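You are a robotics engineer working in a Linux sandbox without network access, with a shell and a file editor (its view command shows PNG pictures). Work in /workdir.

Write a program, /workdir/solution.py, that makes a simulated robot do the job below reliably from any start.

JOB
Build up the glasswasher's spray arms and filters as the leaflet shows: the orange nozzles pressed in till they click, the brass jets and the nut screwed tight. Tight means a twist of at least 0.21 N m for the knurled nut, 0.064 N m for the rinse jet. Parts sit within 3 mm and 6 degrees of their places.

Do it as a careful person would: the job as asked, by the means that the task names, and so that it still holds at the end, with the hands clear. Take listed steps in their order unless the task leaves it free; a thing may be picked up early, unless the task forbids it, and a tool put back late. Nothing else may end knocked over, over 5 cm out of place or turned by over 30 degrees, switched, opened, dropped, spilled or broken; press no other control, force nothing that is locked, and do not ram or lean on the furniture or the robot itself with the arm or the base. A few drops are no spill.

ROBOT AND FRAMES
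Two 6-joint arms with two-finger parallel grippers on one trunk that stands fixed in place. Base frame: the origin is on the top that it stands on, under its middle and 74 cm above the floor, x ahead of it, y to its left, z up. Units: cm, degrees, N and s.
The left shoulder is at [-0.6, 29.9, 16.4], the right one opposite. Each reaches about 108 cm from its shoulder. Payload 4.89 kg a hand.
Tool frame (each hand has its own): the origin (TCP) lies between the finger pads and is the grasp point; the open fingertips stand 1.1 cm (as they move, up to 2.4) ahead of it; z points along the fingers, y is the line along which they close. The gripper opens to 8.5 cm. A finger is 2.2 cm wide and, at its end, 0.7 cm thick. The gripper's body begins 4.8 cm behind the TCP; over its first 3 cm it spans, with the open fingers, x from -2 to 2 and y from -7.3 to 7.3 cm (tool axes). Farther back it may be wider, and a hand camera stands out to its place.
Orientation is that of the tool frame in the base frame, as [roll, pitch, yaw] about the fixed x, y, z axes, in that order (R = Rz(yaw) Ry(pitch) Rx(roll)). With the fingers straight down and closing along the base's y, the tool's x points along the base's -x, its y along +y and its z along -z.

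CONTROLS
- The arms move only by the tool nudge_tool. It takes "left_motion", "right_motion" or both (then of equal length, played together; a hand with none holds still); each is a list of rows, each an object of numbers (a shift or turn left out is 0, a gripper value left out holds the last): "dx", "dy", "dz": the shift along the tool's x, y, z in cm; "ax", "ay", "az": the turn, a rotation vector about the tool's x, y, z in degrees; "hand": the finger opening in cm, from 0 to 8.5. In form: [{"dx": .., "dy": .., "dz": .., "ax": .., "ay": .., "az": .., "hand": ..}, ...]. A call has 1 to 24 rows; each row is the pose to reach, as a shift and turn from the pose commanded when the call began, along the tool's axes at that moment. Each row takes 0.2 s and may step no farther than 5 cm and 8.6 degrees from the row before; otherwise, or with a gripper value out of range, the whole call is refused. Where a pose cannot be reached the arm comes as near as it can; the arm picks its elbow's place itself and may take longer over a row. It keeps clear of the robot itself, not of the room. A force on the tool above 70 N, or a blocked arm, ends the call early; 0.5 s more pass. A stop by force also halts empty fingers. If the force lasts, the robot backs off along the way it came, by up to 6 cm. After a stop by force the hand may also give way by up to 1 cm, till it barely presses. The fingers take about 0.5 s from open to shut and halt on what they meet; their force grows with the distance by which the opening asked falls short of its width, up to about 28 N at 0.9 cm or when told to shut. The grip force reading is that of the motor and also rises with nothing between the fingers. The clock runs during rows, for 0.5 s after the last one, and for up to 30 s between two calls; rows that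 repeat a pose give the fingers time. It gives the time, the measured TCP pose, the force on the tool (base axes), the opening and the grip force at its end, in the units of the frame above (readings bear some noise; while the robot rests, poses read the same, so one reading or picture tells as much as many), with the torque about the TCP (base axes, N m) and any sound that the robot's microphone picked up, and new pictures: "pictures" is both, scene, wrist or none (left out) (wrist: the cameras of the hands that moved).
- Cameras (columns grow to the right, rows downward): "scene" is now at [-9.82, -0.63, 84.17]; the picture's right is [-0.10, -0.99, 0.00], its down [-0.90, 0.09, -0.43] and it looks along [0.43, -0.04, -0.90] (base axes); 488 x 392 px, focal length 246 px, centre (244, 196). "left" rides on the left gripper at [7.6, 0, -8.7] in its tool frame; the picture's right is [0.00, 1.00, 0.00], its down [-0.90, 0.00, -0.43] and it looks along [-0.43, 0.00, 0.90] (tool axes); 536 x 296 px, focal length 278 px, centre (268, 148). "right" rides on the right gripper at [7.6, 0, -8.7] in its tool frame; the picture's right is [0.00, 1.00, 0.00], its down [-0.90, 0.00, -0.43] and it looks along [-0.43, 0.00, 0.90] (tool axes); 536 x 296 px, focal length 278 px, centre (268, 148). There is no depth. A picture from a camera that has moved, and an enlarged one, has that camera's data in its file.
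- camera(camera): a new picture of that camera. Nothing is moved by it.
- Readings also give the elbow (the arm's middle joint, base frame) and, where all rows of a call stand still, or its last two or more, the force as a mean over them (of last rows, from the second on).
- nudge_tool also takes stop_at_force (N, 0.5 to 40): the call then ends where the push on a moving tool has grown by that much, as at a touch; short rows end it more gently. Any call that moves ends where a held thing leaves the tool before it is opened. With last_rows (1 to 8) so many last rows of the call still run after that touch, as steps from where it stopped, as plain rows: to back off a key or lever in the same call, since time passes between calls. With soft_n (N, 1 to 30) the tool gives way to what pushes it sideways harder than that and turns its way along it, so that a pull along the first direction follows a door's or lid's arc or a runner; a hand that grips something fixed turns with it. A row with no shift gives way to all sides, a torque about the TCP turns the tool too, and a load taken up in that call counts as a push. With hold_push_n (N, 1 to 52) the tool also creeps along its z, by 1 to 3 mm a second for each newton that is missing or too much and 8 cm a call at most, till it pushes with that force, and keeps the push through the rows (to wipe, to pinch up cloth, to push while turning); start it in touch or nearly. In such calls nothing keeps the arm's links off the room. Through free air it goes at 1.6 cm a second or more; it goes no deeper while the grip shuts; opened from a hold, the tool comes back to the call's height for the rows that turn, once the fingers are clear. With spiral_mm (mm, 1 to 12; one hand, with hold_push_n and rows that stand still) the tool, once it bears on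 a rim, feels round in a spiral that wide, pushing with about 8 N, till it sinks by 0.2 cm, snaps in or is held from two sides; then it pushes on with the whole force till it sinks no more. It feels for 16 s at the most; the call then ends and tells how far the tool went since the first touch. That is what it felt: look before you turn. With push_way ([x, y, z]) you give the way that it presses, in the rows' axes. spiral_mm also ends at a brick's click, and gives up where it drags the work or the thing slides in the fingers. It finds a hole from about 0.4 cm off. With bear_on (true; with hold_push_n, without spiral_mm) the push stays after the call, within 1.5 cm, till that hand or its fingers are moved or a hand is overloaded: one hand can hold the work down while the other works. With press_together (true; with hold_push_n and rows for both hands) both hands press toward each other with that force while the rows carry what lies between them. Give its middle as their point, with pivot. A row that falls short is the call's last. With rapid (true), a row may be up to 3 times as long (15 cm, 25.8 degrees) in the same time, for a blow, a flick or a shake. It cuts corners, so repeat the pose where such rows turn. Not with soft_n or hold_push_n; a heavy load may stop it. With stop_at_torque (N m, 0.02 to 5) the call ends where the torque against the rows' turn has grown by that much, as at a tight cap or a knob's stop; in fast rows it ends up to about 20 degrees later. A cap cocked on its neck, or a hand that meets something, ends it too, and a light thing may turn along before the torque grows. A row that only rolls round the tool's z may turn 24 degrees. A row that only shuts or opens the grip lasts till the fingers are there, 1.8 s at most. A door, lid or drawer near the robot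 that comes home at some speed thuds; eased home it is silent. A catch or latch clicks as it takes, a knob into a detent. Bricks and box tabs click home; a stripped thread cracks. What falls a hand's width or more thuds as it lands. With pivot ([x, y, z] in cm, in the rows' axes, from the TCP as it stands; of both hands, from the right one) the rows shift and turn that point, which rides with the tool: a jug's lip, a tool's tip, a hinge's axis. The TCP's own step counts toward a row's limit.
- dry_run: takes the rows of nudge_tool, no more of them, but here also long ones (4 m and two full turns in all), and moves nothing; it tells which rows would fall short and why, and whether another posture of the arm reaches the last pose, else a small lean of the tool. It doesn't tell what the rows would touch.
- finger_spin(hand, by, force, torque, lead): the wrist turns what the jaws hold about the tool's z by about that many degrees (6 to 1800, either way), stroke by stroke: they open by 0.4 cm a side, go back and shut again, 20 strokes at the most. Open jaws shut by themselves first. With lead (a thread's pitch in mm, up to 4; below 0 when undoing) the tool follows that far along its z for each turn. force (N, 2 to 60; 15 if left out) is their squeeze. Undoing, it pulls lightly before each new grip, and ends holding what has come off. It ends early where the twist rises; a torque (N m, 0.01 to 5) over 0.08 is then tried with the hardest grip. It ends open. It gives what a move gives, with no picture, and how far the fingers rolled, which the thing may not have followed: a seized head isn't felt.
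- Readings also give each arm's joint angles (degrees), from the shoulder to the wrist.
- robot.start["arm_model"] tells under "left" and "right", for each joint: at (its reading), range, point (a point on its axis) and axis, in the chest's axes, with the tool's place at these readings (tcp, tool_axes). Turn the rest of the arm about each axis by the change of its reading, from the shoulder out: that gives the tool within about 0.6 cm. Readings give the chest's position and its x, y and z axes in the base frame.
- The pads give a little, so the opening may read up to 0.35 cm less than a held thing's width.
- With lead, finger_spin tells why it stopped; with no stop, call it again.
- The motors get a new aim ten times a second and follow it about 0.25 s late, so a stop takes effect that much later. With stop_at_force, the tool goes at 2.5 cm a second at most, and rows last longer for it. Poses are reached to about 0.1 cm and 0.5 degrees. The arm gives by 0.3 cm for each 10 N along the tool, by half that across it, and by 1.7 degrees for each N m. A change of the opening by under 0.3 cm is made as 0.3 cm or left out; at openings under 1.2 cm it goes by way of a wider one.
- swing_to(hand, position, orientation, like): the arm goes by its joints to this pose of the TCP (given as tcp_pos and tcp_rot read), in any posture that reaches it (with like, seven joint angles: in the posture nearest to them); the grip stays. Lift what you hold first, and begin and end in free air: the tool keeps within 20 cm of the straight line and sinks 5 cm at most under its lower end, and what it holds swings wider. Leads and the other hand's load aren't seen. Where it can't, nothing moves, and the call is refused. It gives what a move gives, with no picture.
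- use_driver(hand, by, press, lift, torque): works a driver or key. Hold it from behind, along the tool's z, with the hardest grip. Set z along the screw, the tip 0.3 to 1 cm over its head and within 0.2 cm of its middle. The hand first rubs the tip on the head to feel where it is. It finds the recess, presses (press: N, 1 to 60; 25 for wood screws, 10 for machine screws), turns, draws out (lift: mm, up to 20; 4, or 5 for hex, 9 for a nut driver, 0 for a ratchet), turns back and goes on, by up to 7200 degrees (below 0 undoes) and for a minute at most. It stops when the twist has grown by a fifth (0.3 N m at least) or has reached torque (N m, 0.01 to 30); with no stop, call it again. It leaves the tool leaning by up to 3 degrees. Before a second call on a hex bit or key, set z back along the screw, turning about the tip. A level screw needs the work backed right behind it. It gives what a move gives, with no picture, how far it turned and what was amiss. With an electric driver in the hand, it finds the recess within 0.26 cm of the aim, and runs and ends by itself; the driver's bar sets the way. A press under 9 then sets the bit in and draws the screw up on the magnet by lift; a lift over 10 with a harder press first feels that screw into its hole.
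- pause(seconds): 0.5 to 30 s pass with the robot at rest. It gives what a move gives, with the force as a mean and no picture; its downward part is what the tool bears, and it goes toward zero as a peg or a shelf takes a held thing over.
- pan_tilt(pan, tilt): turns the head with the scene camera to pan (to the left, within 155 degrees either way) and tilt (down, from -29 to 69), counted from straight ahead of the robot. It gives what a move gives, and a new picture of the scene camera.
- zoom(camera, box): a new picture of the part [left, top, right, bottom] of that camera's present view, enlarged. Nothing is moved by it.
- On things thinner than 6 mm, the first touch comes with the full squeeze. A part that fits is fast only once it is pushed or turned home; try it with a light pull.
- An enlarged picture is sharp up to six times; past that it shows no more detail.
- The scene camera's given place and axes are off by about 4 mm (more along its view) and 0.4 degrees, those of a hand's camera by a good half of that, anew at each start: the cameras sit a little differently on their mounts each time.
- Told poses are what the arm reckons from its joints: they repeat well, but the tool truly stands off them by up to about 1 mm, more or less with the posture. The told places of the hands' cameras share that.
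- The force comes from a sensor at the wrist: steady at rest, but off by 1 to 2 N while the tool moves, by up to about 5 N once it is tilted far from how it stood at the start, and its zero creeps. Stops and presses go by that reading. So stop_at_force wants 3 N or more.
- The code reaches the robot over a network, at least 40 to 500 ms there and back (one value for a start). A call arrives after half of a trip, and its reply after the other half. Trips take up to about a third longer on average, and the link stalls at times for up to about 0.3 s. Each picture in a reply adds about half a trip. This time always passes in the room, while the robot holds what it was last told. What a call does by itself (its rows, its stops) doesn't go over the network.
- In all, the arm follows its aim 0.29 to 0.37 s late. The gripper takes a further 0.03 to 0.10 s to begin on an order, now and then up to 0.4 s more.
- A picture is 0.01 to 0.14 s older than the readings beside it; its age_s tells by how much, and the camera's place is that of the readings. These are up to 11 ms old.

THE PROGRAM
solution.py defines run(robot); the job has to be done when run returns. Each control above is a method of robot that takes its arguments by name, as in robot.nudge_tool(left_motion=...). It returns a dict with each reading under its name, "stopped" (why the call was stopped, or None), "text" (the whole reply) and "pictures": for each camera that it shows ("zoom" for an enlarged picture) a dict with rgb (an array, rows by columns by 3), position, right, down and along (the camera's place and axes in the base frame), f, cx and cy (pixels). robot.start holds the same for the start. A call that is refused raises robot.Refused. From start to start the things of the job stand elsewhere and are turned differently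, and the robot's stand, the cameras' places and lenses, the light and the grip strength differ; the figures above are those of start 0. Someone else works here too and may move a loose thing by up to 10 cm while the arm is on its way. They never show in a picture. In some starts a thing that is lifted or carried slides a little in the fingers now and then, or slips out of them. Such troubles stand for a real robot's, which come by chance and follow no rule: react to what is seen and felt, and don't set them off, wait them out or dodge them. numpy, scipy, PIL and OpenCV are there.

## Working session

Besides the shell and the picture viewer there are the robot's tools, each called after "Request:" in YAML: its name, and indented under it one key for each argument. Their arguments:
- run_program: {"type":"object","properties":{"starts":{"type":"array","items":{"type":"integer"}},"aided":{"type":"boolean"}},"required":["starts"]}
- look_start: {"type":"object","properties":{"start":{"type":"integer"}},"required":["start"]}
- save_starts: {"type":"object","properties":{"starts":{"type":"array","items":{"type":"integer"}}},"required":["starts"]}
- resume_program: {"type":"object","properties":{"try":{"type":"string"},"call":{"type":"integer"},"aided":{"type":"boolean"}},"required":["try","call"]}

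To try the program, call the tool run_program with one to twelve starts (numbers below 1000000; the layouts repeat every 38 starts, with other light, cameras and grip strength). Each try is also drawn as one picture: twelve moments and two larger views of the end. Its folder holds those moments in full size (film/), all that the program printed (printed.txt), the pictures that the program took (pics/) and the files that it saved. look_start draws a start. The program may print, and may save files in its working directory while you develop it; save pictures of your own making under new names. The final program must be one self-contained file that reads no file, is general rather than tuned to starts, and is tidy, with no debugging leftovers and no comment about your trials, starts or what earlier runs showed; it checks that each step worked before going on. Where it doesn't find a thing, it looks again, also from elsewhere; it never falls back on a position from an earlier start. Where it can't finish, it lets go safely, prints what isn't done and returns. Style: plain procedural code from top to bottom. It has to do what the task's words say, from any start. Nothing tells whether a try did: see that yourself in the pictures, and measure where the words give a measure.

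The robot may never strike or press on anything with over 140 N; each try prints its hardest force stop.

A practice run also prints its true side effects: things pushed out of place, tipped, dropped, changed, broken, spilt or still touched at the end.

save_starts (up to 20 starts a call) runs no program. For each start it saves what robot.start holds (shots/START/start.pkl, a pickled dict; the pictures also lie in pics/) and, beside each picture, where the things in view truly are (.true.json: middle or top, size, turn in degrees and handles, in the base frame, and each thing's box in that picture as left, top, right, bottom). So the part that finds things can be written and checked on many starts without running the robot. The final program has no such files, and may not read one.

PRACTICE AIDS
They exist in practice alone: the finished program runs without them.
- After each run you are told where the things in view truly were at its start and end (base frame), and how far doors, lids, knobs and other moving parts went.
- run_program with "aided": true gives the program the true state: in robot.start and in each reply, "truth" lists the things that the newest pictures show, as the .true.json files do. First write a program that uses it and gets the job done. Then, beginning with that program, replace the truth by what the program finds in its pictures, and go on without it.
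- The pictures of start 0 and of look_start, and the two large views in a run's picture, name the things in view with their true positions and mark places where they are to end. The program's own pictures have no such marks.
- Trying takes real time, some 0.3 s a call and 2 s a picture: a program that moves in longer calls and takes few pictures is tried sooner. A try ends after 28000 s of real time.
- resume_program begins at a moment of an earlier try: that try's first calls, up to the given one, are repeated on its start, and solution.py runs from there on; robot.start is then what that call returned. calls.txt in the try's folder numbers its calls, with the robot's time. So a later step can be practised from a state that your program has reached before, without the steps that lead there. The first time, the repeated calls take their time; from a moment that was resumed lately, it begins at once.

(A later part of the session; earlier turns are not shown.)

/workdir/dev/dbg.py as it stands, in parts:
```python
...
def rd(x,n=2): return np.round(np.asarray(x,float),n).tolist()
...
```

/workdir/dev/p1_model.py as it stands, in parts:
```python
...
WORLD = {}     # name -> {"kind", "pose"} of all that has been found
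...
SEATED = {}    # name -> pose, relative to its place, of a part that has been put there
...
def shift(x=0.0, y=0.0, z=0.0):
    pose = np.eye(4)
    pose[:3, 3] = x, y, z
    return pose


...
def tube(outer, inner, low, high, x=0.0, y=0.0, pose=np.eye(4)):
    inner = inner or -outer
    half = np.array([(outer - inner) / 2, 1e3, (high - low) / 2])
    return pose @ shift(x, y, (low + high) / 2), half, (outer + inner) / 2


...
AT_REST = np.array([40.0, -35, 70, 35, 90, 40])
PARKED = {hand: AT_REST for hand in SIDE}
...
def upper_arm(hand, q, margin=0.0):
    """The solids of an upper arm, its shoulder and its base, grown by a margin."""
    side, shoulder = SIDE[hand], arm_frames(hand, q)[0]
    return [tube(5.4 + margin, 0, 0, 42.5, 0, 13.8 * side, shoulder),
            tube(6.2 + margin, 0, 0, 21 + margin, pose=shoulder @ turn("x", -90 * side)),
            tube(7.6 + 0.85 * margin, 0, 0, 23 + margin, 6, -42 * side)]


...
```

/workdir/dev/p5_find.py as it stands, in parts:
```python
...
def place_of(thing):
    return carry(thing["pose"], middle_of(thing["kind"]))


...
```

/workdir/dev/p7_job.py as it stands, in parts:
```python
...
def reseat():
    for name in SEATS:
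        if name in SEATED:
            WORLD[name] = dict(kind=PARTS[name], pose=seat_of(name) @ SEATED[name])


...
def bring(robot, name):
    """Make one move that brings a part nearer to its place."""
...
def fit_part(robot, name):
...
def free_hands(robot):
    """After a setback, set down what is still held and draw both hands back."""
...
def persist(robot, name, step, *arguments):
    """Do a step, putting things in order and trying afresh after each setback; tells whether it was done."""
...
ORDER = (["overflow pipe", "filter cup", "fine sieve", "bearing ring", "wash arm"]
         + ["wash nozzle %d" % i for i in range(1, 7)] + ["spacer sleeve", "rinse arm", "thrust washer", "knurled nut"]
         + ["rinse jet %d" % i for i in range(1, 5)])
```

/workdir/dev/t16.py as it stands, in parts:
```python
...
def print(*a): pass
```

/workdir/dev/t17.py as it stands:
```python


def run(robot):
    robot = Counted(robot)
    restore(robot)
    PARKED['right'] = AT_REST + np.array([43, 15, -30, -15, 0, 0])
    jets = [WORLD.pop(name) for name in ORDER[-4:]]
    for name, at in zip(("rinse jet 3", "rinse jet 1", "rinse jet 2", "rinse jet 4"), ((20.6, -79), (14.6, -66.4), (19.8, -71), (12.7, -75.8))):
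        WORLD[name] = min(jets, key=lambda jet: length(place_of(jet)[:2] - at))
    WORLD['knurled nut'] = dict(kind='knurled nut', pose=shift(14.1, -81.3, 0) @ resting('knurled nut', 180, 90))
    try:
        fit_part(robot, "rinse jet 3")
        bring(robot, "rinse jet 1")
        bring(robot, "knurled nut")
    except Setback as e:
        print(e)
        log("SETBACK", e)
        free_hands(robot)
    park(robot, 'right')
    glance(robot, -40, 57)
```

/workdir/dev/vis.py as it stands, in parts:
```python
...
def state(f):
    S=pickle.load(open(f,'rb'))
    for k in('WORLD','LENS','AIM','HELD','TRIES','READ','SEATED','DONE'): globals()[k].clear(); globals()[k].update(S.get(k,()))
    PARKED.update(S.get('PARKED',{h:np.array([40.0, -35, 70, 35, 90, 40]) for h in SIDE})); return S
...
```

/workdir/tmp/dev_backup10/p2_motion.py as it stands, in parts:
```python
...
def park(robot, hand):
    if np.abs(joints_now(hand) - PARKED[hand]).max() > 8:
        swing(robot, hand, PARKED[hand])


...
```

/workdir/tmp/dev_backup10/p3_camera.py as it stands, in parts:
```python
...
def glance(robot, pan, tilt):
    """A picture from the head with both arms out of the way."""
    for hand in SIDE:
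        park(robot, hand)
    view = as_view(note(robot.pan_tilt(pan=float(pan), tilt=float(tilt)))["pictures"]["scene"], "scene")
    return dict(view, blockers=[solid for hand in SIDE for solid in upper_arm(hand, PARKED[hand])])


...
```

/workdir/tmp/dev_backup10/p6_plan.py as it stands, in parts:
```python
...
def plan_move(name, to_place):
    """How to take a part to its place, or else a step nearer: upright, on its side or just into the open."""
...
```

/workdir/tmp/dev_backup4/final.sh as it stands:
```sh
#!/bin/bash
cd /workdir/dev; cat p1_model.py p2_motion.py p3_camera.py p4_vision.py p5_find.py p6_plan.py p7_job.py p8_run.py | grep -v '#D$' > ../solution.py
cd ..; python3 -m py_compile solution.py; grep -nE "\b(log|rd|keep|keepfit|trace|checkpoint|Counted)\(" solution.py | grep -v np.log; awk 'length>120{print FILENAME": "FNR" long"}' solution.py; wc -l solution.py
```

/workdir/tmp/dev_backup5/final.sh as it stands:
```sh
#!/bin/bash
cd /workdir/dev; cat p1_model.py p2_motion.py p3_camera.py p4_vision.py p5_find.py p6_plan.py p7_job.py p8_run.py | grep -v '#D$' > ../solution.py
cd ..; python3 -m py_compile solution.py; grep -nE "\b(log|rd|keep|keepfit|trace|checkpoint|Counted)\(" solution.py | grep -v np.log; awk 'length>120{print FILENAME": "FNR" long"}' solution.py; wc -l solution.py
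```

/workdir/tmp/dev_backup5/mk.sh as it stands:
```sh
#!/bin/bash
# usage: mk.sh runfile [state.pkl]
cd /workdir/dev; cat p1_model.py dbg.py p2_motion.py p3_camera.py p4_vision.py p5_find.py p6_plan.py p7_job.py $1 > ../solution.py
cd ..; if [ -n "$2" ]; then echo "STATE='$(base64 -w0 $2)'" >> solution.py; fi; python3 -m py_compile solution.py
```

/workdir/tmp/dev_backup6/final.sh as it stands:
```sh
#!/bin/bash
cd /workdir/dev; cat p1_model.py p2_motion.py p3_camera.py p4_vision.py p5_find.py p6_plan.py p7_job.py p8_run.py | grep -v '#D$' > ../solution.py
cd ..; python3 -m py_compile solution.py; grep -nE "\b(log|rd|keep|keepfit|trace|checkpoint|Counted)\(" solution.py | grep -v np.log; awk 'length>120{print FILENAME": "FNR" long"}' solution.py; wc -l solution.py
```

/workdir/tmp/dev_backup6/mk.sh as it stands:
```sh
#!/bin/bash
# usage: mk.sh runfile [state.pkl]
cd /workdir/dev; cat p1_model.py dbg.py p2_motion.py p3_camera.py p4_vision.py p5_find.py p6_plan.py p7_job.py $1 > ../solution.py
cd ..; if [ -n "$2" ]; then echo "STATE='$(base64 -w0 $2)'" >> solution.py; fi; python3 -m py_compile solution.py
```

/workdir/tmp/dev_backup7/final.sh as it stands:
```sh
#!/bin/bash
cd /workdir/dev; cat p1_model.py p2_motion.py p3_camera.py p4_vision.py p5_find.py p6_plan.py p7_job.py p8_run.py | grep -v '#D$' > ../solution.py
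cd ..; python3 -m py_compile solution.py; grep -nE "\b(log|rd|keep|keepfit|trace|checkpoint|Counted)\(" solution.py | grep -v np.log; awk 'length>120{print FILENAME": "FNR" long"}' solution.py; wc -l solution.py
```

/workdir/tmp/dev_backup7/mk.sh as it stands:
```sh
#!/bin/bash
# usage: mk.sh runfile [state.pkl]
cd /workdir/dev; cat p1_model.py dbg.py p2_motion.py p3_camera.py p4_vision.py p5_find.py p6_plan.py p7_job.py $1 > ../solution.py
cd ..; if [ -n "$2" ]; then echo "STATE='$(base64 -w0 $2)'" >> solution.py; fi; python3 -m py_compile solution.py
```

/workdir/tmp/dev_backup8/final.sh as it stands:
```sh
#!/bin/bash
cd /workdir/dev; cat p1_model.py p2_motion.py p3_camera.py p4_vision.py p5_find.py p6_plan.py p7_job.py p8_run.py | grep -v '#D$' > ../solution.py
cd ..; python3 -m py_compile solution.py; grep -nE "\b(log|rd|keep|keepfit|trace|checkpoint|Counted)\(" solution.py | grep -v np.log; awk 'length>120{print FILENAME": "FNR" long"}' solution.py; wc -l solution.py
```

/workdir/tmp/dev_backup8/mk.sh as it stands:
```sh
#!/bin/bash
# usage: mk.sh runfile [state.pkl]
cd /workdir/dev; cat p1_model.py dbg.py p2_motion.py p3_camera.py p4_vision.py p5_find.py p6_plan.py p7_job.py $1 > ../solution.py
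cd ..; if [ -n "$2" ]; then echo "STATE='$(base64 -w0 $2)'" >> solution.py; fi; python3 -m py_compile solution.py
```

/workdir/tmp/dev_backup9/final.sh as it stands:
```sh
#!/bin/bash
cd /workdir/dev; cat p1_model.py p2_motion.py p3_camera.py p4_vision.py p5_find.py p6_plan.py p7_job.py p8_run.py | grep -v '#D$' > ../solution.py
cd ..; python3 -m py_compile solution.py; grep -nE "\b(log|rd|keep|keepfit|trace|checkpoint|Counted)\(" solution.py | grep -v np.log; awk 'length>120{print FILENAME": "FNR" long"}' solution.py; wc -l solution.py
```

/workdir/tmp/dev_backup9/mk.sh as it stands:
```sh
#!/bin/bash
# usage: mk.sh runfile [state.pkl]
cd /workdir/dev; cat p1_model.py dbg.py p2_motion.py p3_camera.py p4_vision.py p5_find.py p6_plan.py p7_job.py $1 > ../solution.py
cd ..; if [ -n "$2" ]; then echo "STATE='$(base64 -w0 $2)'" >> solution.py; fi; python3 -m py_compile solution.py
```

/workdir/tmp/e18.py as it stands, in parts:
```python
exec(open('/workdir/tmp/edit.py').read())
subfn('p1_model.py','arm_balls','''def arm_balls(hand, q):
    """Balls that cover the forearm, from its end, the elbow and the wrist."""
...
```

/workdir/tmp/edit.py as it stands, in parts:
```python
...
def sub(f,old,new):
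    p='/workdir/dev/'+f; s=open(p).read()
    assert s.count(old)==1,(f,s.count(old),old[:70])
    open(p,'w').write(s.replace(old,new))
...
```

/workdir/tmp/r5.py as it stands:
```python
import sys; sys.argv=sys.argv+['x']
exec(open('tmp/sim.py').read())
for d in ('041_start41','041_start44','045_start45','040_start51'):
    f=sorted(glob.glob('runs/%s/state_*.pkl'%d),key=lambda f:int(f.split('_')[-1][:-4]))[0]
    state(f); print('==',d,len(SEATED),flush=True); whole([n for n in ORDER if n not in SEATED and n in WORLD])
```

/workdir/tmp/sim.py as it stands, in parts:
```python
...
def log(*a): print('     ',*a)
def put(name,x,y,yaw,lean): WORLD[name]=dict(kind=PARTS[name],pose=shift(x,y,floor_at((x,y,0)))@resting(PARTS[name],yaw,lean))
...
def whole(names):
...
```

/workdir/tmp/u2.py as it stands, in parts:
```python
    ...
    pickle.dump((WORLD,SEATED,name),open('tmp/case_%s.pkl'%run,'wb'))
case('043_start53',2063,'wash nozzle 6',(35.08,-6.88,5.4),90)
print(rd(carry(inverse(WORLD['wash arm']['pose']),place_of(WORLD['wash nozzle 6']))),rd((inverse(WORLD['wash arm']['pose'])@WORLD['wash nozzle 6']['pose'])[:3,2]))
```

```bash
cd /workdir; cut -c1-200 runs/060_start112/log.txt; tail -30 runs/060_start112/calls.txt | tr '\n' ';'; ls runs/060_start112/pics/*.png; python - <<'EOF'
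import glob,cv2,numpy as np
fs=sorted(glob.glob('/workdir/runs/060_start112/pics/*.png'),key=lambda f:int(f.split('/')[-1].split('_')[0]))[-6:]
ims=[cv2.resize(cv2.imread(f),(536,296)) for f in fs]
cv2.imwrite('/workdir/tmp/m.png',np.vstack([np.hstack(ims[:3]),np.hstack(ims[3:6])]))
EOF
```

```text
[2445] located rinse jet 3 [20.57, -79.06, 2.15] 0.0 0.82
[2445] PLAN rinse jet 3 right final lean 0.0 slant 20.0 20.0 spare 1.2 cost 2.59 width 1.74
[2450] again [0.01, 0.01, 0.0, 0.01, 0.0, -0.0] 0.84
[2458]   shut 1.75
[2466] hold [0.02, 0.0, -0.09, -0.14, 0.33, 0.0] 0.91
[2466] refit plate [0.041, -0.025, 0.0] [-0.0, 0.0, -0.03] 0.72
[2466] refit rinse arm [-0.022, -0.015, 0.012] [-0.03, 0.05, 0.13] 0.86
[2466] refit rinse arm [0.013, -0.008, -0.001] [-0.0, -0.01, -0.0] 0.96
[2475]   line up [-0.006, -0.005]
[2481]   at [-0.067, -0.011, -0.196] [-0.6, -0.7, 0.5]
[2484]   thread taken False 0 0.55 [0.2, -1.0, -1.2]
[2488]   at [-0.047, -0.001, -0.066] [-0.3, -1.1, -0.1]
[2491]   wiggled -0.08 [-6.3, 0.4, 2.7]
[2494]   thread taken False 11 0.4 [0.3, -0.9, -2.7]
[2499] resync right [0.1, -0.13, 0.22, -0.0, 0.33, -0.3]
[2499] hold [-0.11, 0.03, -0.17, -0.71, 6.91, -0.01] 0.79
[2499] refit plate [-0.636, -0.124, 0.0] [0.0, 0.0, -0.13] 0.61
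[2499] refit rinse arm [-0.457, -0.916, 0.004] [0.05, -0.0, 3.68] 0.44
[2499] SETBACK the rinse arm is not where it was
[2506]    send right 8 None {'stop_at_force': 18} | stopped in row 8 (right hand): the held thing left the tool; the commanded pose is now the ['stopped in row 8 (right hand): the held thing left the 
937 2436.0 s zoom;938 2440.4 s nudge_tool;939 2440.7 s zoom;940 2444.7 s nudge_tool;941 2445.1 s zoom;942 2448.9 s nudge_tool;943 2450.5 s nudge_tool;944 2450.9 s zoom;945 2452.8 s nudge_tool;946 2456.2 s nudge_tool;947 2457.8 s nudge_tool;948 2460.4 s nudge_tool;949 2465.6 s nudge_tool;950 2465.9 s zoom;951 2466.5 s zoom;952 2469.4 s zoom;953 2471.3 s nudge_tool;954 2472.9 s nudge_tool;955 2474.8 s nudge_tool;956 2479.0 s nudge_tool;957 2481.1 s nudge_tool;958 2484.3 s nudge_tool;959 2487.5 s nudge_tool;960 2490.7 s nudge_tool;961 2493.9 s nudge_tool;962 2496.5 s nudge_tool;963 2499.4 s nudge_tool;964 2499.7 s zoom;965 2500.6 s zoom;966 2506.5 s nudge_tool;runs/060_start112/pics/1005_zoom.png
runs/060_start112/pics/1007_zoom.png
runs/060_start112/pics/1009_zoom.png
runs/060_start112/pics/1012_zoom.png
runs/060_start112/pics/1018_zoom.png
runs/060_start112/pics/1019_zoom.png
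runs/060_start112/pics/1020_zoom.png
runs/060_start112/pics/1032_zoom.png
runs/060_start112/pics/1033_zoom.png
```

View /workdir/tmp/m.png

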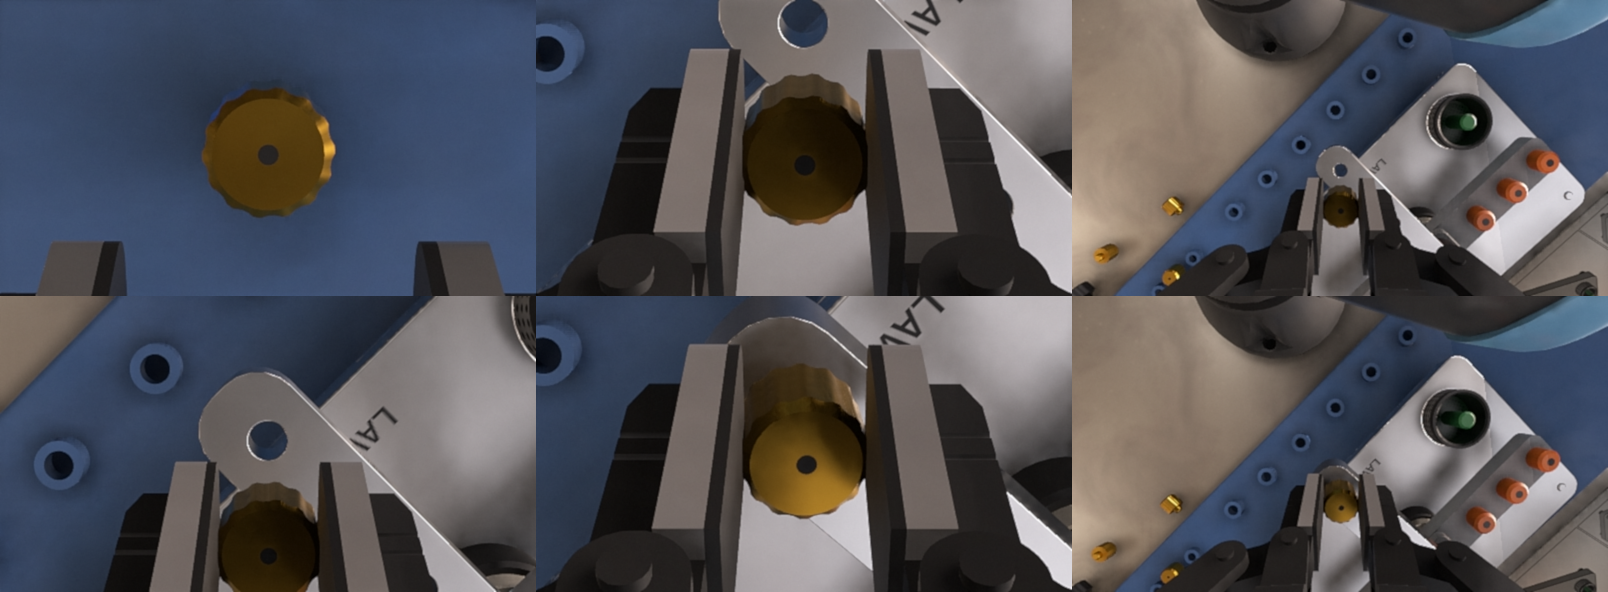

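```bash
cd /workdir; python - <<'EOF'
s=open('dev/t17.py').read()
s=s.replace('''        fit_part(robot, "rinse jet 3")
        bring(robot, "rinse jet 1")
        bring(robot, "knurled nut")
''','''        fit_part(robot, "knurled nut")
        fit_part(robot, "rinse jet 3")
        bring(robot, "rinse jet 1")
''').replace("        free_hands(robot)\n    park(robot, 'right')\n    glance(robot, -40, 57)\n","        persist(robot, 'plate', free_hands)\n    persist(robot, 'plate', finish)\n")
open('dev/t17.py','w').write(s)
EOF
dev/mk.sh t17.py runs/058_start112/state_937.pkl
```

```text
(no output)
```

Request:
resume_program:
  try: "058_start112"
  call: 937
  aided: true

```text
start 112: the program ran to its end; ended at 3083 s after 182 calls; force stops 0; side effects: none; picture: runs/061_start112/film.png
truly, at the start (base frame, cm): sump plate middle [33.3, -49.0, 8.9], turned -90.0 degrees; filter cup middle [39.9, -73.7, 3.1], turned 110.0 degrees; fine sieve middle [47.3, -81.7, 2.1], turned -35.0 degrees; overflow pipe middle [39.5, -66.8, 5.7], turned -90.0 degrees; bearing ring middle [16.4, -91.0, 0.5], turned 95.0 degrees; wash arm middle [30.5, -28.5, 2.4], turned 0.0 degrees; spacer sleeve middle [33.8, -70.0, 2.3], turned -4.0 degrees; rinse arm middle [34.6, -21.6, 2.2], turned -175.0 degrees; thrust washer middle [33.8, -86.3, 1.4], turned 179.0 degrees; knurled nut middle [14.1, -81.3, 1.5], turned -90.0 degrees; tart middle [38.4, -6.7, 1.4], turned 15.0 degrees; tart middle [38.4, 1.6, 1.4], turned -42.0 degrees; tart middle [30.0, -6.7, 1.4], turned -99.0 degrees; tart middle [30.0, 1.6, 1.4], turned -156.0 degrees; baking tray middle [30.0, -2.6, 0.4], turned 90.0 degrees; tart middle [21.6, -6.7, 1.4], turned 147.0 degrees
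truly, at the end (base frame, cm): sump plate middle [33.3, -49.0, 8.9], turned -90.0 degrees; filter cup middle [28.1, -39.5, 4.9], turned 155.0 degrees; fine sieve middle [28.1, -39.5, 5.5], turned 26.0 degrees; overflow pipe middle [26.7, -60.5, 7.5], turned -106.0 degrees; wash arm middle [33.3, -49.0, 8.8], turned -91.0 degrees; spacer sleeve middle [33.4, -48.9, 11.1], turned 10.0 degrees; rinse arm middle [33.3, -49.0, 13.2], turned 179.0 degrees; thrust washer middle [33.3, -48.9, 14.6], turned 59.0 degrees; knurled nut middle [33.3, -49.0, 16.1], turned 163.0 degrees; wash nozzle middle [33.2, -59.7, 9.5], turned -28.0 degrees; wash nozzle middle [33.3, -53.5, 9.5], turned -43.0 degrees; wash nozzle middle [33.3, -56.6, 9.5], turned -173.0 degrees; wash nozzle middle [33.5, -38.3, 9.5], turned 85.0 degrees; wash nozzle middle [33.4, -41.4, 9.6], turned -67.0 degrees; wash nozzle middle [33.4, -44.5, 9.5], turned -42.0 degrees; rinse jet middle [19.7, -70.9, 2.2], turned -52.0 degrees
knurled nut: tight at 0.27 N m
rinse jet 3: tight at 0.10 N m
```

```bash
cd /workdir; grep -vE "^\[[0-9]+\] +(hold|refit|again|shut|line up|set down|finger_spin)" runs/061_start112/log.txt | cut -c1-170 | grep -v "survey {" | sed -n 1,90p; grep -E "==|!!|NO MOVE|stroke|long way|beside|Error" tmp/r5.txt
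```

```text
[2451] located knurled nut [14.12, -81.32, 1.56] 90.0 0.9
[2451] PLAN knurled nut right [36.24, -82.46, 2.76] lean 90.0 slant 30.0 30.0 spare 1.2 cost 16.43 width 3.12
[2507] located knurled nut [35.99, -81.42, 2.76] 90.0 0.77
[2507] PLAN knurled nut right [30.0, -77.05, 1.2] lean 0.0 slant 30.0 60.0 spare 1.2 cost 2.24 width 3.12
[2557] located knurled nut [30.0, -77.05, 2.15] 0.0 0.89
[2557] PLAN knurled nut right final lean 0.0 slant 0.0 0.0 spare 1.2 cost 0.47 width 3.12
[2595]   at [0.06, -0.008, 0.693] [-0.2, -0.5, 0.5]
[2597]   thread taken True 0 0.01 [-0.3, -0.3, 0.1]
[2602] in place? knurled nut [-0.02, 0.04, -0.02, 0.43, 0.2, 0.0] 0.91
[2678]   spun [-0.01, 0.04, 0.49] 151.6 [-0.5, -0.2, -0.6]
[2744]   spun [-0.08, 0.07, 0.21] 150.9 [-0.4, -0.8, -0.3]
[2782]   spun [-0.09, 0.08, 0.17] 16.2 [-0.6, -0.2, -0.2]
[2790]   twist 4.0 0.27 rest 0.03
[2794] == CHECKPOINT 1015 knurled nut
[2802] located rinse jet 3 [20.57, -79.04, 2.15] 0.0 0.74
[2802] PLAN rinse jet 3 right final lean 0.0 slant 20.0 20.0 spare 1.2 cost 2.59 width 1.74
[2845]   at [0.012, -0.014, 0.28] [-0.1, -1.3, -0.4]
[2846]   thread taken True 0 0.03 [-0.2, -1.2, -1.0]
[2851] in place? rinse jet 3 [-0.0, 0.04, 0.0, -0.01, -0.03, 0.0] 0.92
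[2851] stroke right 13 4.59 20.0
[2871]   stroke [0.6, -0.2, -0.4] [0.11, -0.04, 0.01] 19.9 [0.01, -0.04, -0.01, -0.03, -0.2, -0.21]
[2872]      twist 0.021 0.34 [-0.2, -0.6, -0.1] [0.07, -0.04, -0.01]
[2882]   stroke [1.0, 0.3, -0.3] [0.0, -0.01, 0.0] 17.9 [0.0, -0.07, 0.03, -0.1, 0.0, -0.3]
[2884]      twist 0.022 0.31 [-0.2, -0.2, -0.3] [0.0, -0.01, -0.02]
[2894]   stroke [-3.4, 0.1, -0.3] [0.08, -0.03, -0.01] 17.7 [-0.01, -0.07, 0.01, -0.2, 0.2, 0.26]
[2895]      twist -0.025 0.28 [-0.1, 0.4, -0.3] [-0.09, 0.0, 0.01]
[2905]   stroke [0.9, 0.2, -0.3] [0.01, -0.07, -0.01] 17.7 [-0.01, -0.06, 0.04, -0.06, 0.0, -0.11]
[2906]      twist 0.012 0.25 [-0.5, -0.2, -0.4] [0.0, -0.05, -0.02]
[2916]   stroke [1.1, -0.3, -0.2] [0.06, 0.01, 0.0] 16.9 [-0.0, -0.04, 0.06, -0.07, -0.1, 0.17]
[2918]      twist 0.001 0.22 [0.3, -0.6, -0.2] [0.05, 0.04, 0.0]
[2928]   stroke [1.1, -0.3, -0.6] [0.03, -0.05, -0.01] 17.4 [0.0, -0.06, 0.02, -0.03, 0.2, -0.21]
[2929]      twist 0.002 0.19 [-0.1, -0.4, -0.4] [0.04, -0.01, -0.01]
[2939]   stroke [0.5, -0.6, -0.2] [0.09, -0.04, -0.02] 17.6 [-0.03, -0.01, 0.04, -0.23, -0.1, 0.07]
[2941]      twist -0.03 0.16 [0.3, -0.3, -0.9] [0.04, 0.05, 0.01]
[2950]   stroke [0.7, -0.2, -0.7] [0.01, -0.06, -0.03] 17.7 [-0.01, -0.06, 0.04, 0.1, 0.1, -0.02]
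[2952]      twist -0.008 0.14 [-0.6, 0.0, -0.6] [0.0, -0.07, -0.02]
[2962]   stroke [0.4, -0.2, -0.2] [-0.01, 0.01, 0.0] 18.9 [-0.01, -0.03, -0.02, -0.06, -0.1, -0.11]
[2963]      twist 0.0 0.11 [0.0, 0.0, 0.0] [-0.03, -0.01, 0.0]
[2973]   stroke [0.3, -0.3, -0.7] [0.07, -0.08, -0.03] 17.3 [-0.01, -0.07, 0.04, -0.23, 0.0, 0.07]
[2975]      twist 0.001 0.08 [-0.6, -0.4, -0.7] [0.05, -0.07, -0.03]
[2985]   stroke [1.1, -0.6, -0.6] [0.09, 0.01, -0.01] 17.5 [-0.03, -0.07, -0.02, -0.13, -0.1, 0.07]
[2986]      twist 0.012 0.05 [0.0, -1.0, -0.8] [0.11, 0.01, -0.02]
[2996]   stroke [0.7, -0.1, -0.5] [0.05, 0.0, 0.01] 17.7 [-0.02, -0.06, 0.02, -0.13, -0.1, 0.07]
[2998]      twist 0.021 0.02 [0.1, -0.2, -0.4] [0.01, 0.01, -0.01]
[3008]   stroke [1.1, 0.7, -0.9] [0.12, 0.01, 0.09] 18.0 [-0.02, -0.05, 0.02, -0.16, -0.2, -0.4]
[3010]      twist 0.102 0.0 [0.2, -0.7, -0.6] [0.07, 0.03, -0.01]
[3012] == CHECKPOINT 1097 rinse jet 3
[3027] located rinse jet 1 [14.62, -66.4, 0.87] 90.0 0.85
[3027] PLAN rinse jet 1 right [34.52, -82.0, 2.07] lean 90.0 slant 30.0 30.0 spare 1.2 cost 13.43 width 1.74
== 041_start41 0
      long way beside 136 1.6
== 041_start44 0
wash nozzle 5 NO MOVE [17.11, 16.51, 0.84]
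== 045_start45 15
== 040_start51 0
```

```bash
cd /workdir; cat > tmp/e19.py <<'EOF'
exec(open('/workdir/tmp/edit.py').read())
sub('p1_model.py','tube(6.2 + margin, 0, 0, 21 + margin,','tube(6.9 + margin, 0, 0, 21 + margin,')
EOF
python tmp/e19.py; grep -E "==|!!|NO MOVE|stroke|long way|beside|Error" tmp/r5.txt; pkill -f tmp/r5.py; cat > tmp/r6.py <<'EOF'
import sys; sys.argv=sys.argv+['x']
exec(open('tmp/sim.py').read())
if sys.argv[1]=='a':
  state('runs/058_start112/state_321.pkl'); PARKED['right']=AT_REST+np.array([43,15,-30,-15,0,0])
  print({n:rd(place_of(WORLD[n]),0) for n in WORLD if 'nozzle' in n}); put('wash nozzle 6',10.6,-55.9,50,90)
  whole(ORDER[7:11])
else:
  f=sorted(glob.glob('runs/041_start44/state_*.pkl'),key=lambda f:int(f.split('_')[-1][:-4]))[0]; state(f)
  print([l for l in open('runs/041_start44/log.txt') if 'PLAN' in l][9:20])
  for n in ORDER[:9]: SEATED[n]=shift()
  reseat()
  t=time.time(); m=plan_move('wash nozzle 5',True); print(m and m['cost'],time.time()-t)
  def shoulder_balls(h,q): return np.array([[0,0,300,1.]])
  m=plan_move('wash nozzle 5',True); print(m and m['cost'])
EOF
python tmp/r6.py a > tmp/a.txt 2>&1 & python tmp/r6.py b; wait; cat tmp/a.txt
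```

```text
== 041_start41 0
      long way beside 136 1.6
== 041_start44 0
wash nozzle 5 NO MOVE [17.11, 16.51, 0.84]
== 045_start45 15
== 040_start51 0
['[636] PLAN wash nozzle 2 left final lean 0.0 slant 0.0 0.0 spare 1.2 cost 1.21\n', '[712] PLAN wash nozzle 3 right [33.0, -15.0, 2.09] lean 0.0 slant 30.0 60.0 spare 0.6 cost 6.41\n', '[772] PLAN wash nozzle 3 left final lean 0.0 slant 0.0 0.0 spare 1.2 cost 1.13\n', '[826] PLAN wash nozzle 3 right [28.5, 30.0, 2.09] lean 0.0 slant 40.0 50.0 spare 1.2 cost 4.94\n', '[878] PLAN wash nozzle 3 right final lean 0.0 slant 0.0 0.0 spare 1.2 cost 1.56\n', '[943] PLAN wash nozzle 4 right final lean 0.0 slant 0.0 0.0 spare 1.2 cost 1.1\n', '[1011] PLAN wash nozzle 5 left [30.0, -27.0, 2.09] lean 0.0 slant 40.0 50.0 spare 1.2 cost 4.32\n', '[1058] PLAN wash nozzle 5 left final lean 0.0 slant 0.0 0.0 spare 1.2 cost 1.1\n', '[1137] PLAN wash nozzle 6 right [18.0, 24.0, 2.09] lean 0.0 slant 40.0 50.0 spare 1.2 cost 4.49\n', '[1184] PLAN wash nozzle 6 right final lean 0.0 slant 0.0 0.0 spare 1.2 cost 1.1\n', '[1258] PLAN spacer sleeve left final lean 0.0 slant 0.0 0.0 spare 1.2 cost 0.81\n']
None 1.8507916927337646
None
{'wash nozzle 1': [33.0, -54.0, 9.0], 'wash nozzle 2': [33.0, -45.0, 9.0], 'wash nozzle 3': [15.0, -33.0, 1.0], 'wash nozzle 4': [15.0, -63.0, 1.0], 'wash nozzle 5': [22.0, -17.0, 2.0]}
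wash nozzle 3 [15.0, -33.0, 1.0] left [18.0, -17.0, 2.0] lean 90.0 slant 42.0 42.0 cost 21.5 t 4.0
wash nozzle 3 [18.0, -17.0, 2.0] right [32.0, -29.0, 2.0] lean 0.0 slant 40.0 50.0 cost 4.4 t 1.0
wash nozzle 3 [32.0, -29.0, 2.0] right final lean 0.0 slant 10.0 10.0 cost 2.2 t 2.0
wash nozzle 4 [15.0, -63.0, 1.0] right [30.0, -77.0, 2.0] lean 90.0 slant 15.0 15.0 cost 16.9 t 7.0
wash nozzle 4 [30.0, -77.0, 2.0] right [30.0, -77.0, 2.0] lean 0.0 slant 30.0 60.0 cost 3.8 t 0.0
wash nozzle 4 [30.0, -77.0, 2.0] right final lean 0.0 slant 0.0 0.0 cost 1.6 t 0.0
wash nozzle 5 [22.0, -17.0, 2.0] left [21.0, -17.0, 2.0] lean 90.0 slant 0.0 0.0 cost 8.1 t 3.0
wash nozzle 5 [21.0, -17.0, 2.0] left [21.0, -17.0, 2.0] lean 0.0 slant 40.0 50.0 cost 3.8 t 1.0
wash nozzle 5 [21.0, -17.0, 2.0] right final lean 0.0 slant 10.0 10.0 cost 2.1 t 2.0
      view right 4.12
wash nozzle 6 [11.0, -56.0, 1.0] right [30.0, -77.0, 2.0] lean 90.0 slant 62.0 62.0 cost 15.9 t 2.0
wash nozzle 6 [30.0, -77.0, 2.0] right [30.0, -77.0, 2.0] lean 0.0 slant 30.0 60.0 cost 3.8 t 0.0
wash nozzle 6 [30.0, -77.0, 2.0] right final lean 0.0 slant 0.0 0.0 cost 1.5 t 0.0
```

```bash
cd /workdir; dev/final.sh; cp solution.py tmp/final_v6.py; mkdir -p tmp/dev_backup11; cp dev/p*.py tmp/dev_backup11/; python -m pyflakes solution.py 2>/dev/null; grep -nE "#" solution.py | grep -v "# ----" | cut -c1-170
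```

```text
2240 solution.py
18:READ = {}      # the latest readings
19:HEARD = []     # the snaps and clicks so far
20:AIM = {}       # hand -> the pose last commanded
21:AIM_WEIGHT = dict(left=1, right=1)  # on how many readings that pose rests
22:ASKED = {}     # hand -> the opening last commanded
23:LENS = {}      # camera -> correction of its told pose
24:FIRST = {}     # hand -> its camera's first picture
25:SURVEYS = []   # the first and the latest picture of the table from the head
26:WORLD = {}     # name -> {"kind", "pose"} of all that has been found
27:HELD = {}      # hand -> (name, pose in the tool's frame)
28:SEATED = {}    # name -> pose, relative to its place, of a part that has been put there
29:DONE = set()   # the names of the parts that are home and fast
30:TRIES = {}     # name -> setbacks so far
31:REFUTED = []   # (kind, point) where a close look did not find that kind
32:BUMPED = []    # the tool's poses that the fingers could not get to, or at which they missed
171:BESIDE_BOARD = [box((-15, 38, -3), (14, 70, 3)),           # a tray of tarts
172:                box((9.5, 47, -3), (60, 120, 30)),         # the next job's things
173:                box((-12.5, -120, -3), (60, -60, 120))]    # the shelf
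224:ROOM = [box((-40, -200, -9), (90, 200, 0)),     # the table
225:        box((66, -200, 0), (90, 200, 120)),     # the window
1160:    for share in np.arange(0.1, 0.7, 0.04):  # the arms have blue caps
1190:    if SEATED and pose[:3, 0] @ WORLD["plate"]["pose"][:3, 0] < 0:  # laden, it looks much the same both ways round
1292:# kind -> half width, the heights between which it is gripped, and how low fingers may reach at its place
1299:# name -> what takes it, its pose there, and how far over that it meets the rim and is free to move sideways
1311:# kind -> how far over its place it comes to bear before it is pressed or screwed home
1314:# kind -> the twist to which it is screwed in, and the twist that it then has to withstand, in N m
1400:            bulge = np.ptp(y[(np.abs(x) < 0.95) & (z < 0.2)]) - np.ptp(pinched)  # past the tips, so it may pop out
1612:    for hand in SIDE:  # the farther the table is used on its side, the farther back and up an arm waits
1887:    inside = 0.6 - 0.035 * abs(SEATS[name][1][0, 3])  # the arm rocks, the more the farther out it is pressed
```

Request:
run_program:
  starts: [188,190,196,197,206,216]

```text
start 188: the program ran to its end; ended at 4864 s after 1869 calls; force stops 0; side effects: none; picture: runs/062_start188/film.png
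truly, at the start (base frame, cm): sump plate middle [33.3, -49.0, 8.9], turned -90.0 degrees; filter cup middle [39.9, -73.7, 3.1], turned 110.0 degrees; fine sieve middle [47.3, -81.7, 2.1], turned -35.0 degrees; overflow pipe middle [39.5, -66.8, 5.7], turned -90.0 degrees; bearing ring middle [16.4, -91.0, 0.5], turned 95.0 degrees; wash arm middle [30.5, -28.5, 2.4], turned 0.0 degrees; spacer sleeve middle [33.8, -70.0, 2.3], turned -4.0 degrees; rinse arm middle [34.6, -21.6, 2.2], turned -175.0 degrees; thrust washer middle [33.8, -86.3, 1.4], turned 179.0 degrees; knurled nut middle [14.1, -81.3, 1.5], turned -90.0 degrees; wash nozzle middle [24.4, -67.0, 2.0], turned -76.0 degrees; wash nozzle middle [14.4, -62.8, 0.8], turned 119.0 degrees; rinse jet middle [12.7, -75.8, 1.0], turned -129.0 degrees; rinse jet middle [19.7, -70.9, 2.2], turned -52.0 degrees; rinse jet middle [14.5, -66.4, 0.9], turned 92.0 degrees; rinse jet middle [20.5, -79.0, 2.2], turned 47.0 degrees
truly, at the end (base frame, cm): sump plate middle [33.2, -48.9, 8.9], turned -90.0 degrees; filter cup middle [28.0, -39.4, 4.9], turned 169.0 degrees; fine sieve middle [28.1, -39.3, 5.5], turned 32.0 degrees; overflow pipe middle [26.6, -60.4, 7.5], turned -106.0 degrees; wash arm middle [33.2, -48.9, 8.8], turned -91.0 degrees; spacer sleeve middle [33.3, -48.9, 11.1], turned 178.0 degrees; rinse arm middle [33.2, -48.9, 13.2], turned 179.0 degrees; thrust washer middle [33.2, -48.9, 14.6], turned -60.0 degrees; knurled nut middle [33.2, -48.9, 16.1], turned 156.0 degrees; wash nozzle middle [33.1, -56.5, 9.5], turned -117.0 degrees; wash nozzle middle [33.0, -59.6, 9.5], turned -1.0 degrees; wash nozzle middle [33.3, -44.4, 9.5], turned -66.0 degrees; wash nozzle middle [33.5, -38.2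, 9.4], turned 73.0 degrees; wash nozzle middle [33.4, -41.3, 9.4], turned 18.0 degrees; wash nozzle middle [33.2, -53.4, 9.5], turned -50.0 degrees; rinse jet middle [27.4, -48.8, 14.0], turned -5.0 degrees
wash nozzle 3: the fingers did not get round the wash nozzle
wash nozzle 3: the fingers did not get round the wash nozzle
wash nozzle 3: the fingers did not get round the wash nozzle
wash nozzle 3: no free way for the right arm
wash nozzle 3: the fingers did not get round the wash nozzle
thrust washer: the thrust washer could not be brought to its place
knurled nut: the knurled nut is not where it was
knurled nut: the knurled nut is not where it was
knurled nut: the knurled nut is not where it was
knurled nut: the knurled nut is not where it was
knurled nut: tight at 0.27 N m
rinse jet 1: the rinse jet slipped from the fingers
rinse jet 1: tight at 0.11 N m
rinse jet 2: tight at 0.10 N m
rinse jet 3: the rinse jet is not where it was
rinse jet 3: tight at 0.16 N m
rinse jet 4: the fingers missed the rinse jet
rinse jet 4: the rinse jet is not where it was
rinse jet 4: the rinse jet is not where it was
rinse jet 4: the rinse jet is not where it was
rinse jet 4: the fingers did not get round the rinse jet
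rinse jet 4: the rinse jet is not where it was
rinse jet 4: tight at 0.10 N m
knurled nut: tight at 0.29 N m
Clicks heard: 6
All parts are in their places.

start 190: the program ran to its end; ended at 2961 s after 1123 calls; force stops 0; side effects: none; picture: runs/062_start190/film.png
truly, at the start (base frame, cm): sump plate middle [30.9, 2.5, 8.9], turned -90.0 degrees; fine sieve middle [26.0, -40.0, 2.1], turned 5.0 degrees; overflow pipe middle [41.7, -17.8, 5.7], turned -95.0 degrees; bearing ring middle [27.7, -29.2, 1.7], turned -12.0 degrees; wash arm middle [27.6, 20.1, 2.4], turned 179.0 degrees; spacer sleeve middle [37.0, -37.4, 1.1], turned -79.0 degrees; rinse arm middle [40.1, 31.5, 2.2], turned 5.0 degrees; thrust washer middle [53.2, -29.4, 0.5], turned 111.0 degrees; knurled nut middle [16.9, -18.7, 2.2], turned 53.0 degrees; spray arm leaflet middle [56.4, 1.0, 13.3], turned -90.0 degrees; blue parts board middle [30.5, 1.0, 1.4], turned -90.0 degrees
truly, at the end (base frame, cm): sump plate middle [30.9, 2.6, 8.9], turned -90.0 degrees; filter cup middle [25.7, 12.1, 4.9], turned -74.0 degrees; fine sieve middle [25.8, 12.0, 5.5], turned 20.0 degrees; overflow pipe middle [24.3, -8.9, 7.5], turned -65.0 degrees; bearing ring middle [30.9, 2.6, 7.1], turned 35.0 degrees; wash arm middle [30.9, 2.6, 8.8], turned 90.0 degrees; spacer sleeve middle [30.9, 2.6, 11.1], turned -37.0 degrees; rinse arm middle [30.9, 2.6, 13.2], turned 0.0 degrees; thrust washer middle [30.9, 2.5, 14.6], turned 155.0 degrees; knurled nut middle [30.9, 2.6, 16.1], turned -17.0 degrees; wash nozzle middle [30.9, 7.1, 9.5], turned -60.0 degrees; wash nozzle middle [30.9, -8.1, 9.5], turned -173.0 degrees; wash nozzle middle [30.9, 13.2, 9.4], turned 64.0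 degrees; wash nozzle middle [30.9, -1.9, 9.6], turned 34.0 degrees; wash nozzle middle [30.9, -5.0, 9.5], turned 176.0 degrees; wash nozzle middle [30.9, 10.2, 9.5], turned -31.0 degrees
filter cup: the filter cup has moved
spacer sleeve: the spacer sleeve slipped from the fingers
knurled nut: tight at 0.30 N m
rinse jet 1: tight at 0.09 N m
rinse jet 2: tight at 0.09 N m
rinse jet 3: tight at 0.12 N m
rinse jet 4: tight at 0.16 N m
knurled nut: tight at 0.27 N m
Clicks heard: 6
All parts are in their places.

start 196: the program ran to its end; ended at 2584 s after 914 calls; force stops 0; side effects: none; picture: runs/062_start196/film.png
truly, at the start (base frame, cm): sump plate middle [33.3, 6.0, 8.9], turned -90.0 degrees; filter cup middle [46.8, -26.7, 2.5], turned -115.0 degrees; overflow pipe middle [39.5, -11.8, 5.7], turned -90.0 degrees; bearing ring middle [33.5, -21.4, 1.7], turned 165.0 degrees; wash arm middle [30.5, 26.5, 2.4], turned 0.0 degrees; spacer sleeve middle [35.8, -35.9, 1.1], turned 167.0 degrees; rinse arm middle [29.6, 37.7, 2.2], turned -176.0 degrees; knurled nut middle [10.2, -17.2, 1.0], turned -114.0 degrees; spray arm leaflet middle [56.4, 6.0, 13.3], turned -90.0 degrees; blue parts board middle [30.5, 6.0, 1.4], turned -90.0 degrees
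truly, at the end (base frame, cm): sump plate middle [33.2, 6.0, 8.9], turned -90.0 degrees; filter cup middle [28.1, 15.5, 4.9], turned -58.0 degrees; fine sieve middle [28.1, 15.6, 5.5], turned -119.0 degrees; overflow pipe middle [26.7, -5.5, 7.5], turned -89.0 degrees; bearing ring middle [33.3, 6.0, 7.1], turned -167.0 degrees; wash arm middle [33.2, 6.0, 8.8], turned -90.0 degrees; spacer sleeve middle [33.2, 6.0, 11.1], turned -163.0 degrees; rinse arm middle [33.2, 6.0, 13.2], turned 180.0 degrees; thrust washer middle [33.3, 6.0, 14.6], turned 105.0 degrees; knurled nut middle [33.2, 6.0, 16.1], turned -155.0 degrees; wash nozzle middle [33.3, 10.5, 9.5], turned -124.0 degrees; wash nozzle middle [33.2, -1.6, 9.5], turned -12.0 degrees; wash nozzle middle [33.2, 1.5, 9.5], turned 32.0 degrees; wash nozzle middle [33.2, -4.7, 9.5], turned -6.0 degrees; wash nozzle middle [33.3, 13.6, 9.4], turned -18.0 degrees; wash nozzle middle [33.3, 16.7, 9.4], turned -20.0 degrees
wash arm: the wash arm has moved
knurled nut: tight at 0.26 N m
rinse jet 1: tight at 0.10 N m
rinse jet 2: tight at 0.12 N m
rinse jet 3: tight at 0.12 N m
rinse jet 4: tight at 0.09 N m
knurled nut: tight at 0.28 N m
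Clicks heard: 6
All parts are in their places.

start 197: the program ran to its end; ended at 3206 s after 1116 calls; force stops 0; side effects: none; picture: runs/062_start197/film.png
truly, at the start (base frame, cm): sump plate middle [33.3, -4.0, 8.9], turned -90.0 degrees; filter cup middle [34.2, -38.6, 3.1], turned -175.0 degrees; fine sieve middle [46.9, -33.1, 2.1], turned -6.0 degrees; overflow pipe middle [39.5, -21.8, 5.7], turned -90.0 degrees; bearing ring middle [32.5, -24.8, 1.7], turned 56.0 degrees; wash arm middle [30.5, 16.5, 2.4], turned 0.0 degrees; spacer sleeve middle [38.2, -44.8, 1.1], turned 177.0 degrees; rinse arm middle [30.5, 24.0, 2.2], turned 0.0 degrees; thrust washer middle [56.7, -40.9, 0.5], turned -3.0 degrees; knurled nut middle [15.3, -21.4, 1.2], turned 50.0 degrees; spray arm leaflet middle [56.4, -1.4, 13.3], turned -89.0 degrees; blue parts board middle [30.5, -4.0, 1.4], turned -90.0 degrees
truly, at the end (base frame, cm): sump plate middle [33.2, -4.0, 8.9], turned -90.0 degrees; filter cup middle [28.1, 5.6, 4.9], turned -161.0 degrees; fine sieve middle [28.1, 5.6, 5.5], turned 83.0 degrees; overflow pipe middle [26.6, -15.5, 7.5], turned -76.0 degrees; bearing ring middle [33.3, -4.0, 7.1], turned 71.0 degrees; wash arm middle [33.3, -4.0, 8.8], turned -90.0 degrees; spacer sleeve middle [33.3, -3.9, 11.1], turned -166.0 degrees; rinse arm middle [33.2, -4.0, 13.2], turned 0.0 degrees; thrust washer middle [33.3, -4.0, 14.6], turned 59.0 degrees; knurled nut middle [33.2, -4.0, 16.1], turned -78.0 degrees; wash nozzle middle [33.3, 3.6, 9.5], turned -3.0 degrees; wash nozzle middle [33.2, -8.5, 9.5], turned 79.0 degrees; wash nozzle middle [33.3, 6.7, 9.4], turned -11.0 degrees; wash nozzle middle [33.2, -11.6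, 9.5], turned 174.0 degrees; wash nozzle middle [33.2, -14.7, 9.5], turned -4.0 degrees; wash nozzle middle [33.3, 0.5, 9.5], turned 58.0 degrees
wash nozzle 6: the fingers missed the wash nozzle
knurled nut: tight at 0.33 N m
rinse jet 1: the fingers did not get round the rinse jet
rinse jet 1: tight at 0.09 N m
rinse jet 2: tight at 0.09 N m
rinse jet 3: the fingers did not get round the rinse jet
rinse jet 3: tight at 0.09 N m
rinse jet 4: tight at 0.11 N m
knurled nut: tight at 0.30 N m
Clicks heard: 6
All parts are in their places.

start 206: the program ran to its end; ended at 2696 s after 999 calls; force stops 0; side effects: none; picture: runs/062_start206/film.png
truly, at the start (base frame, cm): sump plate middle [33.3, 1.0, 8.9], turned -90.0 degrees; filter cup middle [31.6, -40.0, 1.9], turned -153.0 degrees; fine sieve middle [36.7, -27.9, 3.3], turned -178.0 degrees; overflow pipe middle [39.5, -16.8, 5.7], turned -90.0 degrees; bearing ring middle [46.9, -39.4, 0.5], turned -43.0 degrees; wash arm middle [30.5, 21.5, 2.4], turned 0.0 degrees; spacer sleeve middle [32.8, -16.9, 2.3], turned 113.0 degrees; rinse arm middle [26.5, 29.0, 2.2], turned -2.0 degrees; thrust washer middle [47.3, -30.9, 0.5], turned 127.0 degrees; knurled nut middle [14.0, -25.8, 1.0], turned -20.0 degrees; spray arm leaflet middle [56.3, 0.2, 13.3], turned -90.0 degrees; blue parts board middle [30.5, 1.0, 1.4], turned -90.0 degrees
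truly, at the end (base frame, cm): sump plate middle [33.2, 1.0, 8.9], turned -90.0 degrees; filter cup middle [28.1, 10.5, 4.9], turned -123.0 degrees; fine sieve middle [28.1, 10.5, 5.5], turned -119.0 degrees; overflow pipe middle [26.6, -10.5, 7.5], turned -104.0 degrees; bearing ring middle [33.3, 1.0, 7.1], turned -27.0 degrees; wash arm middle [33.3, 1.0, 8.8], turned -90.0 degrees; spacer sleeve middle [33.2, 1.0, 11.1], turned 144.0 degrees; rinse arm middle [33.2, 1.0, 13.2], turned 0.0 degrees; thrust washer middle [33.2, 1.0, 14.6], turned 172.0 degrees; knurled nut middle [33.2, 1.0, 16.1], turned 43.0 degrees; wash nozzle middle [33.2, -6.6, 9.5], turned -42.0 degrees; wash nozzle middle [33.3, 11.7, 9.4], turned 12.0 degrees; wash nozzle middle [33.3, 8.6, 9.5], turned -10.0 degrees; wash nozzle middle [33.2, -3.5, 9.6], turned -15.0 degrees; wash nozzle middle [33.3, 5.5, 9.5], turned 90.0 degrees; rinse jet middle [22.7, 1.1, 14.0], turned 163.0 degrees
wash nozzle 3: the fingers missed the wash nozzle
knurled nut: tight at 0.30 N m
rinse jet 1: tight at 0.10 N m
rinse jet 2: tight at 0.12 N m
rinse jet 3: tight at 0.09 N m
rinse jet 4: tight at 0.09 N m
knurled nut: tight at 0.35 N m
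Clicks heard: 6
All parts are in their places.

start 216: the program ran to its end; ended at 2842 s after 1052 calls; force stops 0; side effects: none; picture: runs/062_start216/film.png
truly, at the start (base frame, cm): sump plate middle [33.3, 1.0, 8.9], turned -90.0 degrees; filter cup middle [39.5, -30.0, 3.1], turned -90.0 degrees; fine sieve middle [36.0, -24.0, 3.3], turned -78.0 degrees; overflow pipe middle [39.5, -16.8, 5.7], turned -90.0 degrees; bearing ring middle [41.7, -36.8, 1.1], turned -1.0 degrees; wash arm middle [32.3, 23.0, 2.4], turned -1.0 degrees; spacer sleeve middle [31.7, -37.2, 1.1], turned 23.0 degrees; rinse arm middle [33.0, 29.9, 2.2], turned 176.0 degrees; thrust washer middle [50.5, -21.1, 0.5], turned -128.0 degrees; spray arm leaflet middle [56.4, 3.8, 13.3], turned -90.0 degrees; blue parts board middle [30.5, 1.0, 1.4], turned -90.0 degrees
truly, at the end (base frame, cm): sump plate middle [33.3, 1.1, 8.9], turned -90.0 degrees; filter cup middle [28.1, 10.6, 4.9], turned -30.0 degrees; fine sieve middle [28.1, 10.6, 5.5], turned -18.0 degrees; overflow pipe middle [26.6, -10.5, 7.5], turned -76.0 degrees; bearing ring middle [33.2, 1.1, 7.1], turned 73.0 degrees; wash arm middle [33.2, 1.0, 8.8], turned -90.0 degrees; spacer sleeve middle [33.2, 1.1, 11.1], turned 69.0 degrees; rinse arm middle [33.3, 1.1, 13.2], turned -180.0 degrees; thrust washer middle [33.3, 1.0, 14.6], turned 1.0 degrees; knurled nut middle [33.3, 1.1, 16.1], turned 51.0 degrees; wash nozzle middle [33.2, -3.5, 9.4], turned 103.0 degrees; wash nozzle middle [33.2, -6.6, 9.4], turned 24.0 degrees; wash nozzle middle [33.2, 11.7, 9.5], turned -16.0 degrees; wash nozzle middle [33.2, 8.6, 9.5], turned 130.0 degrees; wash nozzle middle [33.2, 5.5, 9.5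], turned -122.0 degrees; rinse jet middle [22.8, 1.0, 14.0], turned 52.0 degrees
wash nozzle 2: the wash nozzle slipped from the fingers
knurled nut: the fingers did not get round the knurled nut
knurled nut: tight at 0.25 N m
rinse jet 1: tight at 0.09 N m
rinse jet 2: tight at 0.13 N m
rinse jet 3: tight at 0.09 N m
rinse jet 4: tight at 0.10 N m
knurled nut: tight at 0.27 N m
Clicks heard: 6
All parts are in their places.
```

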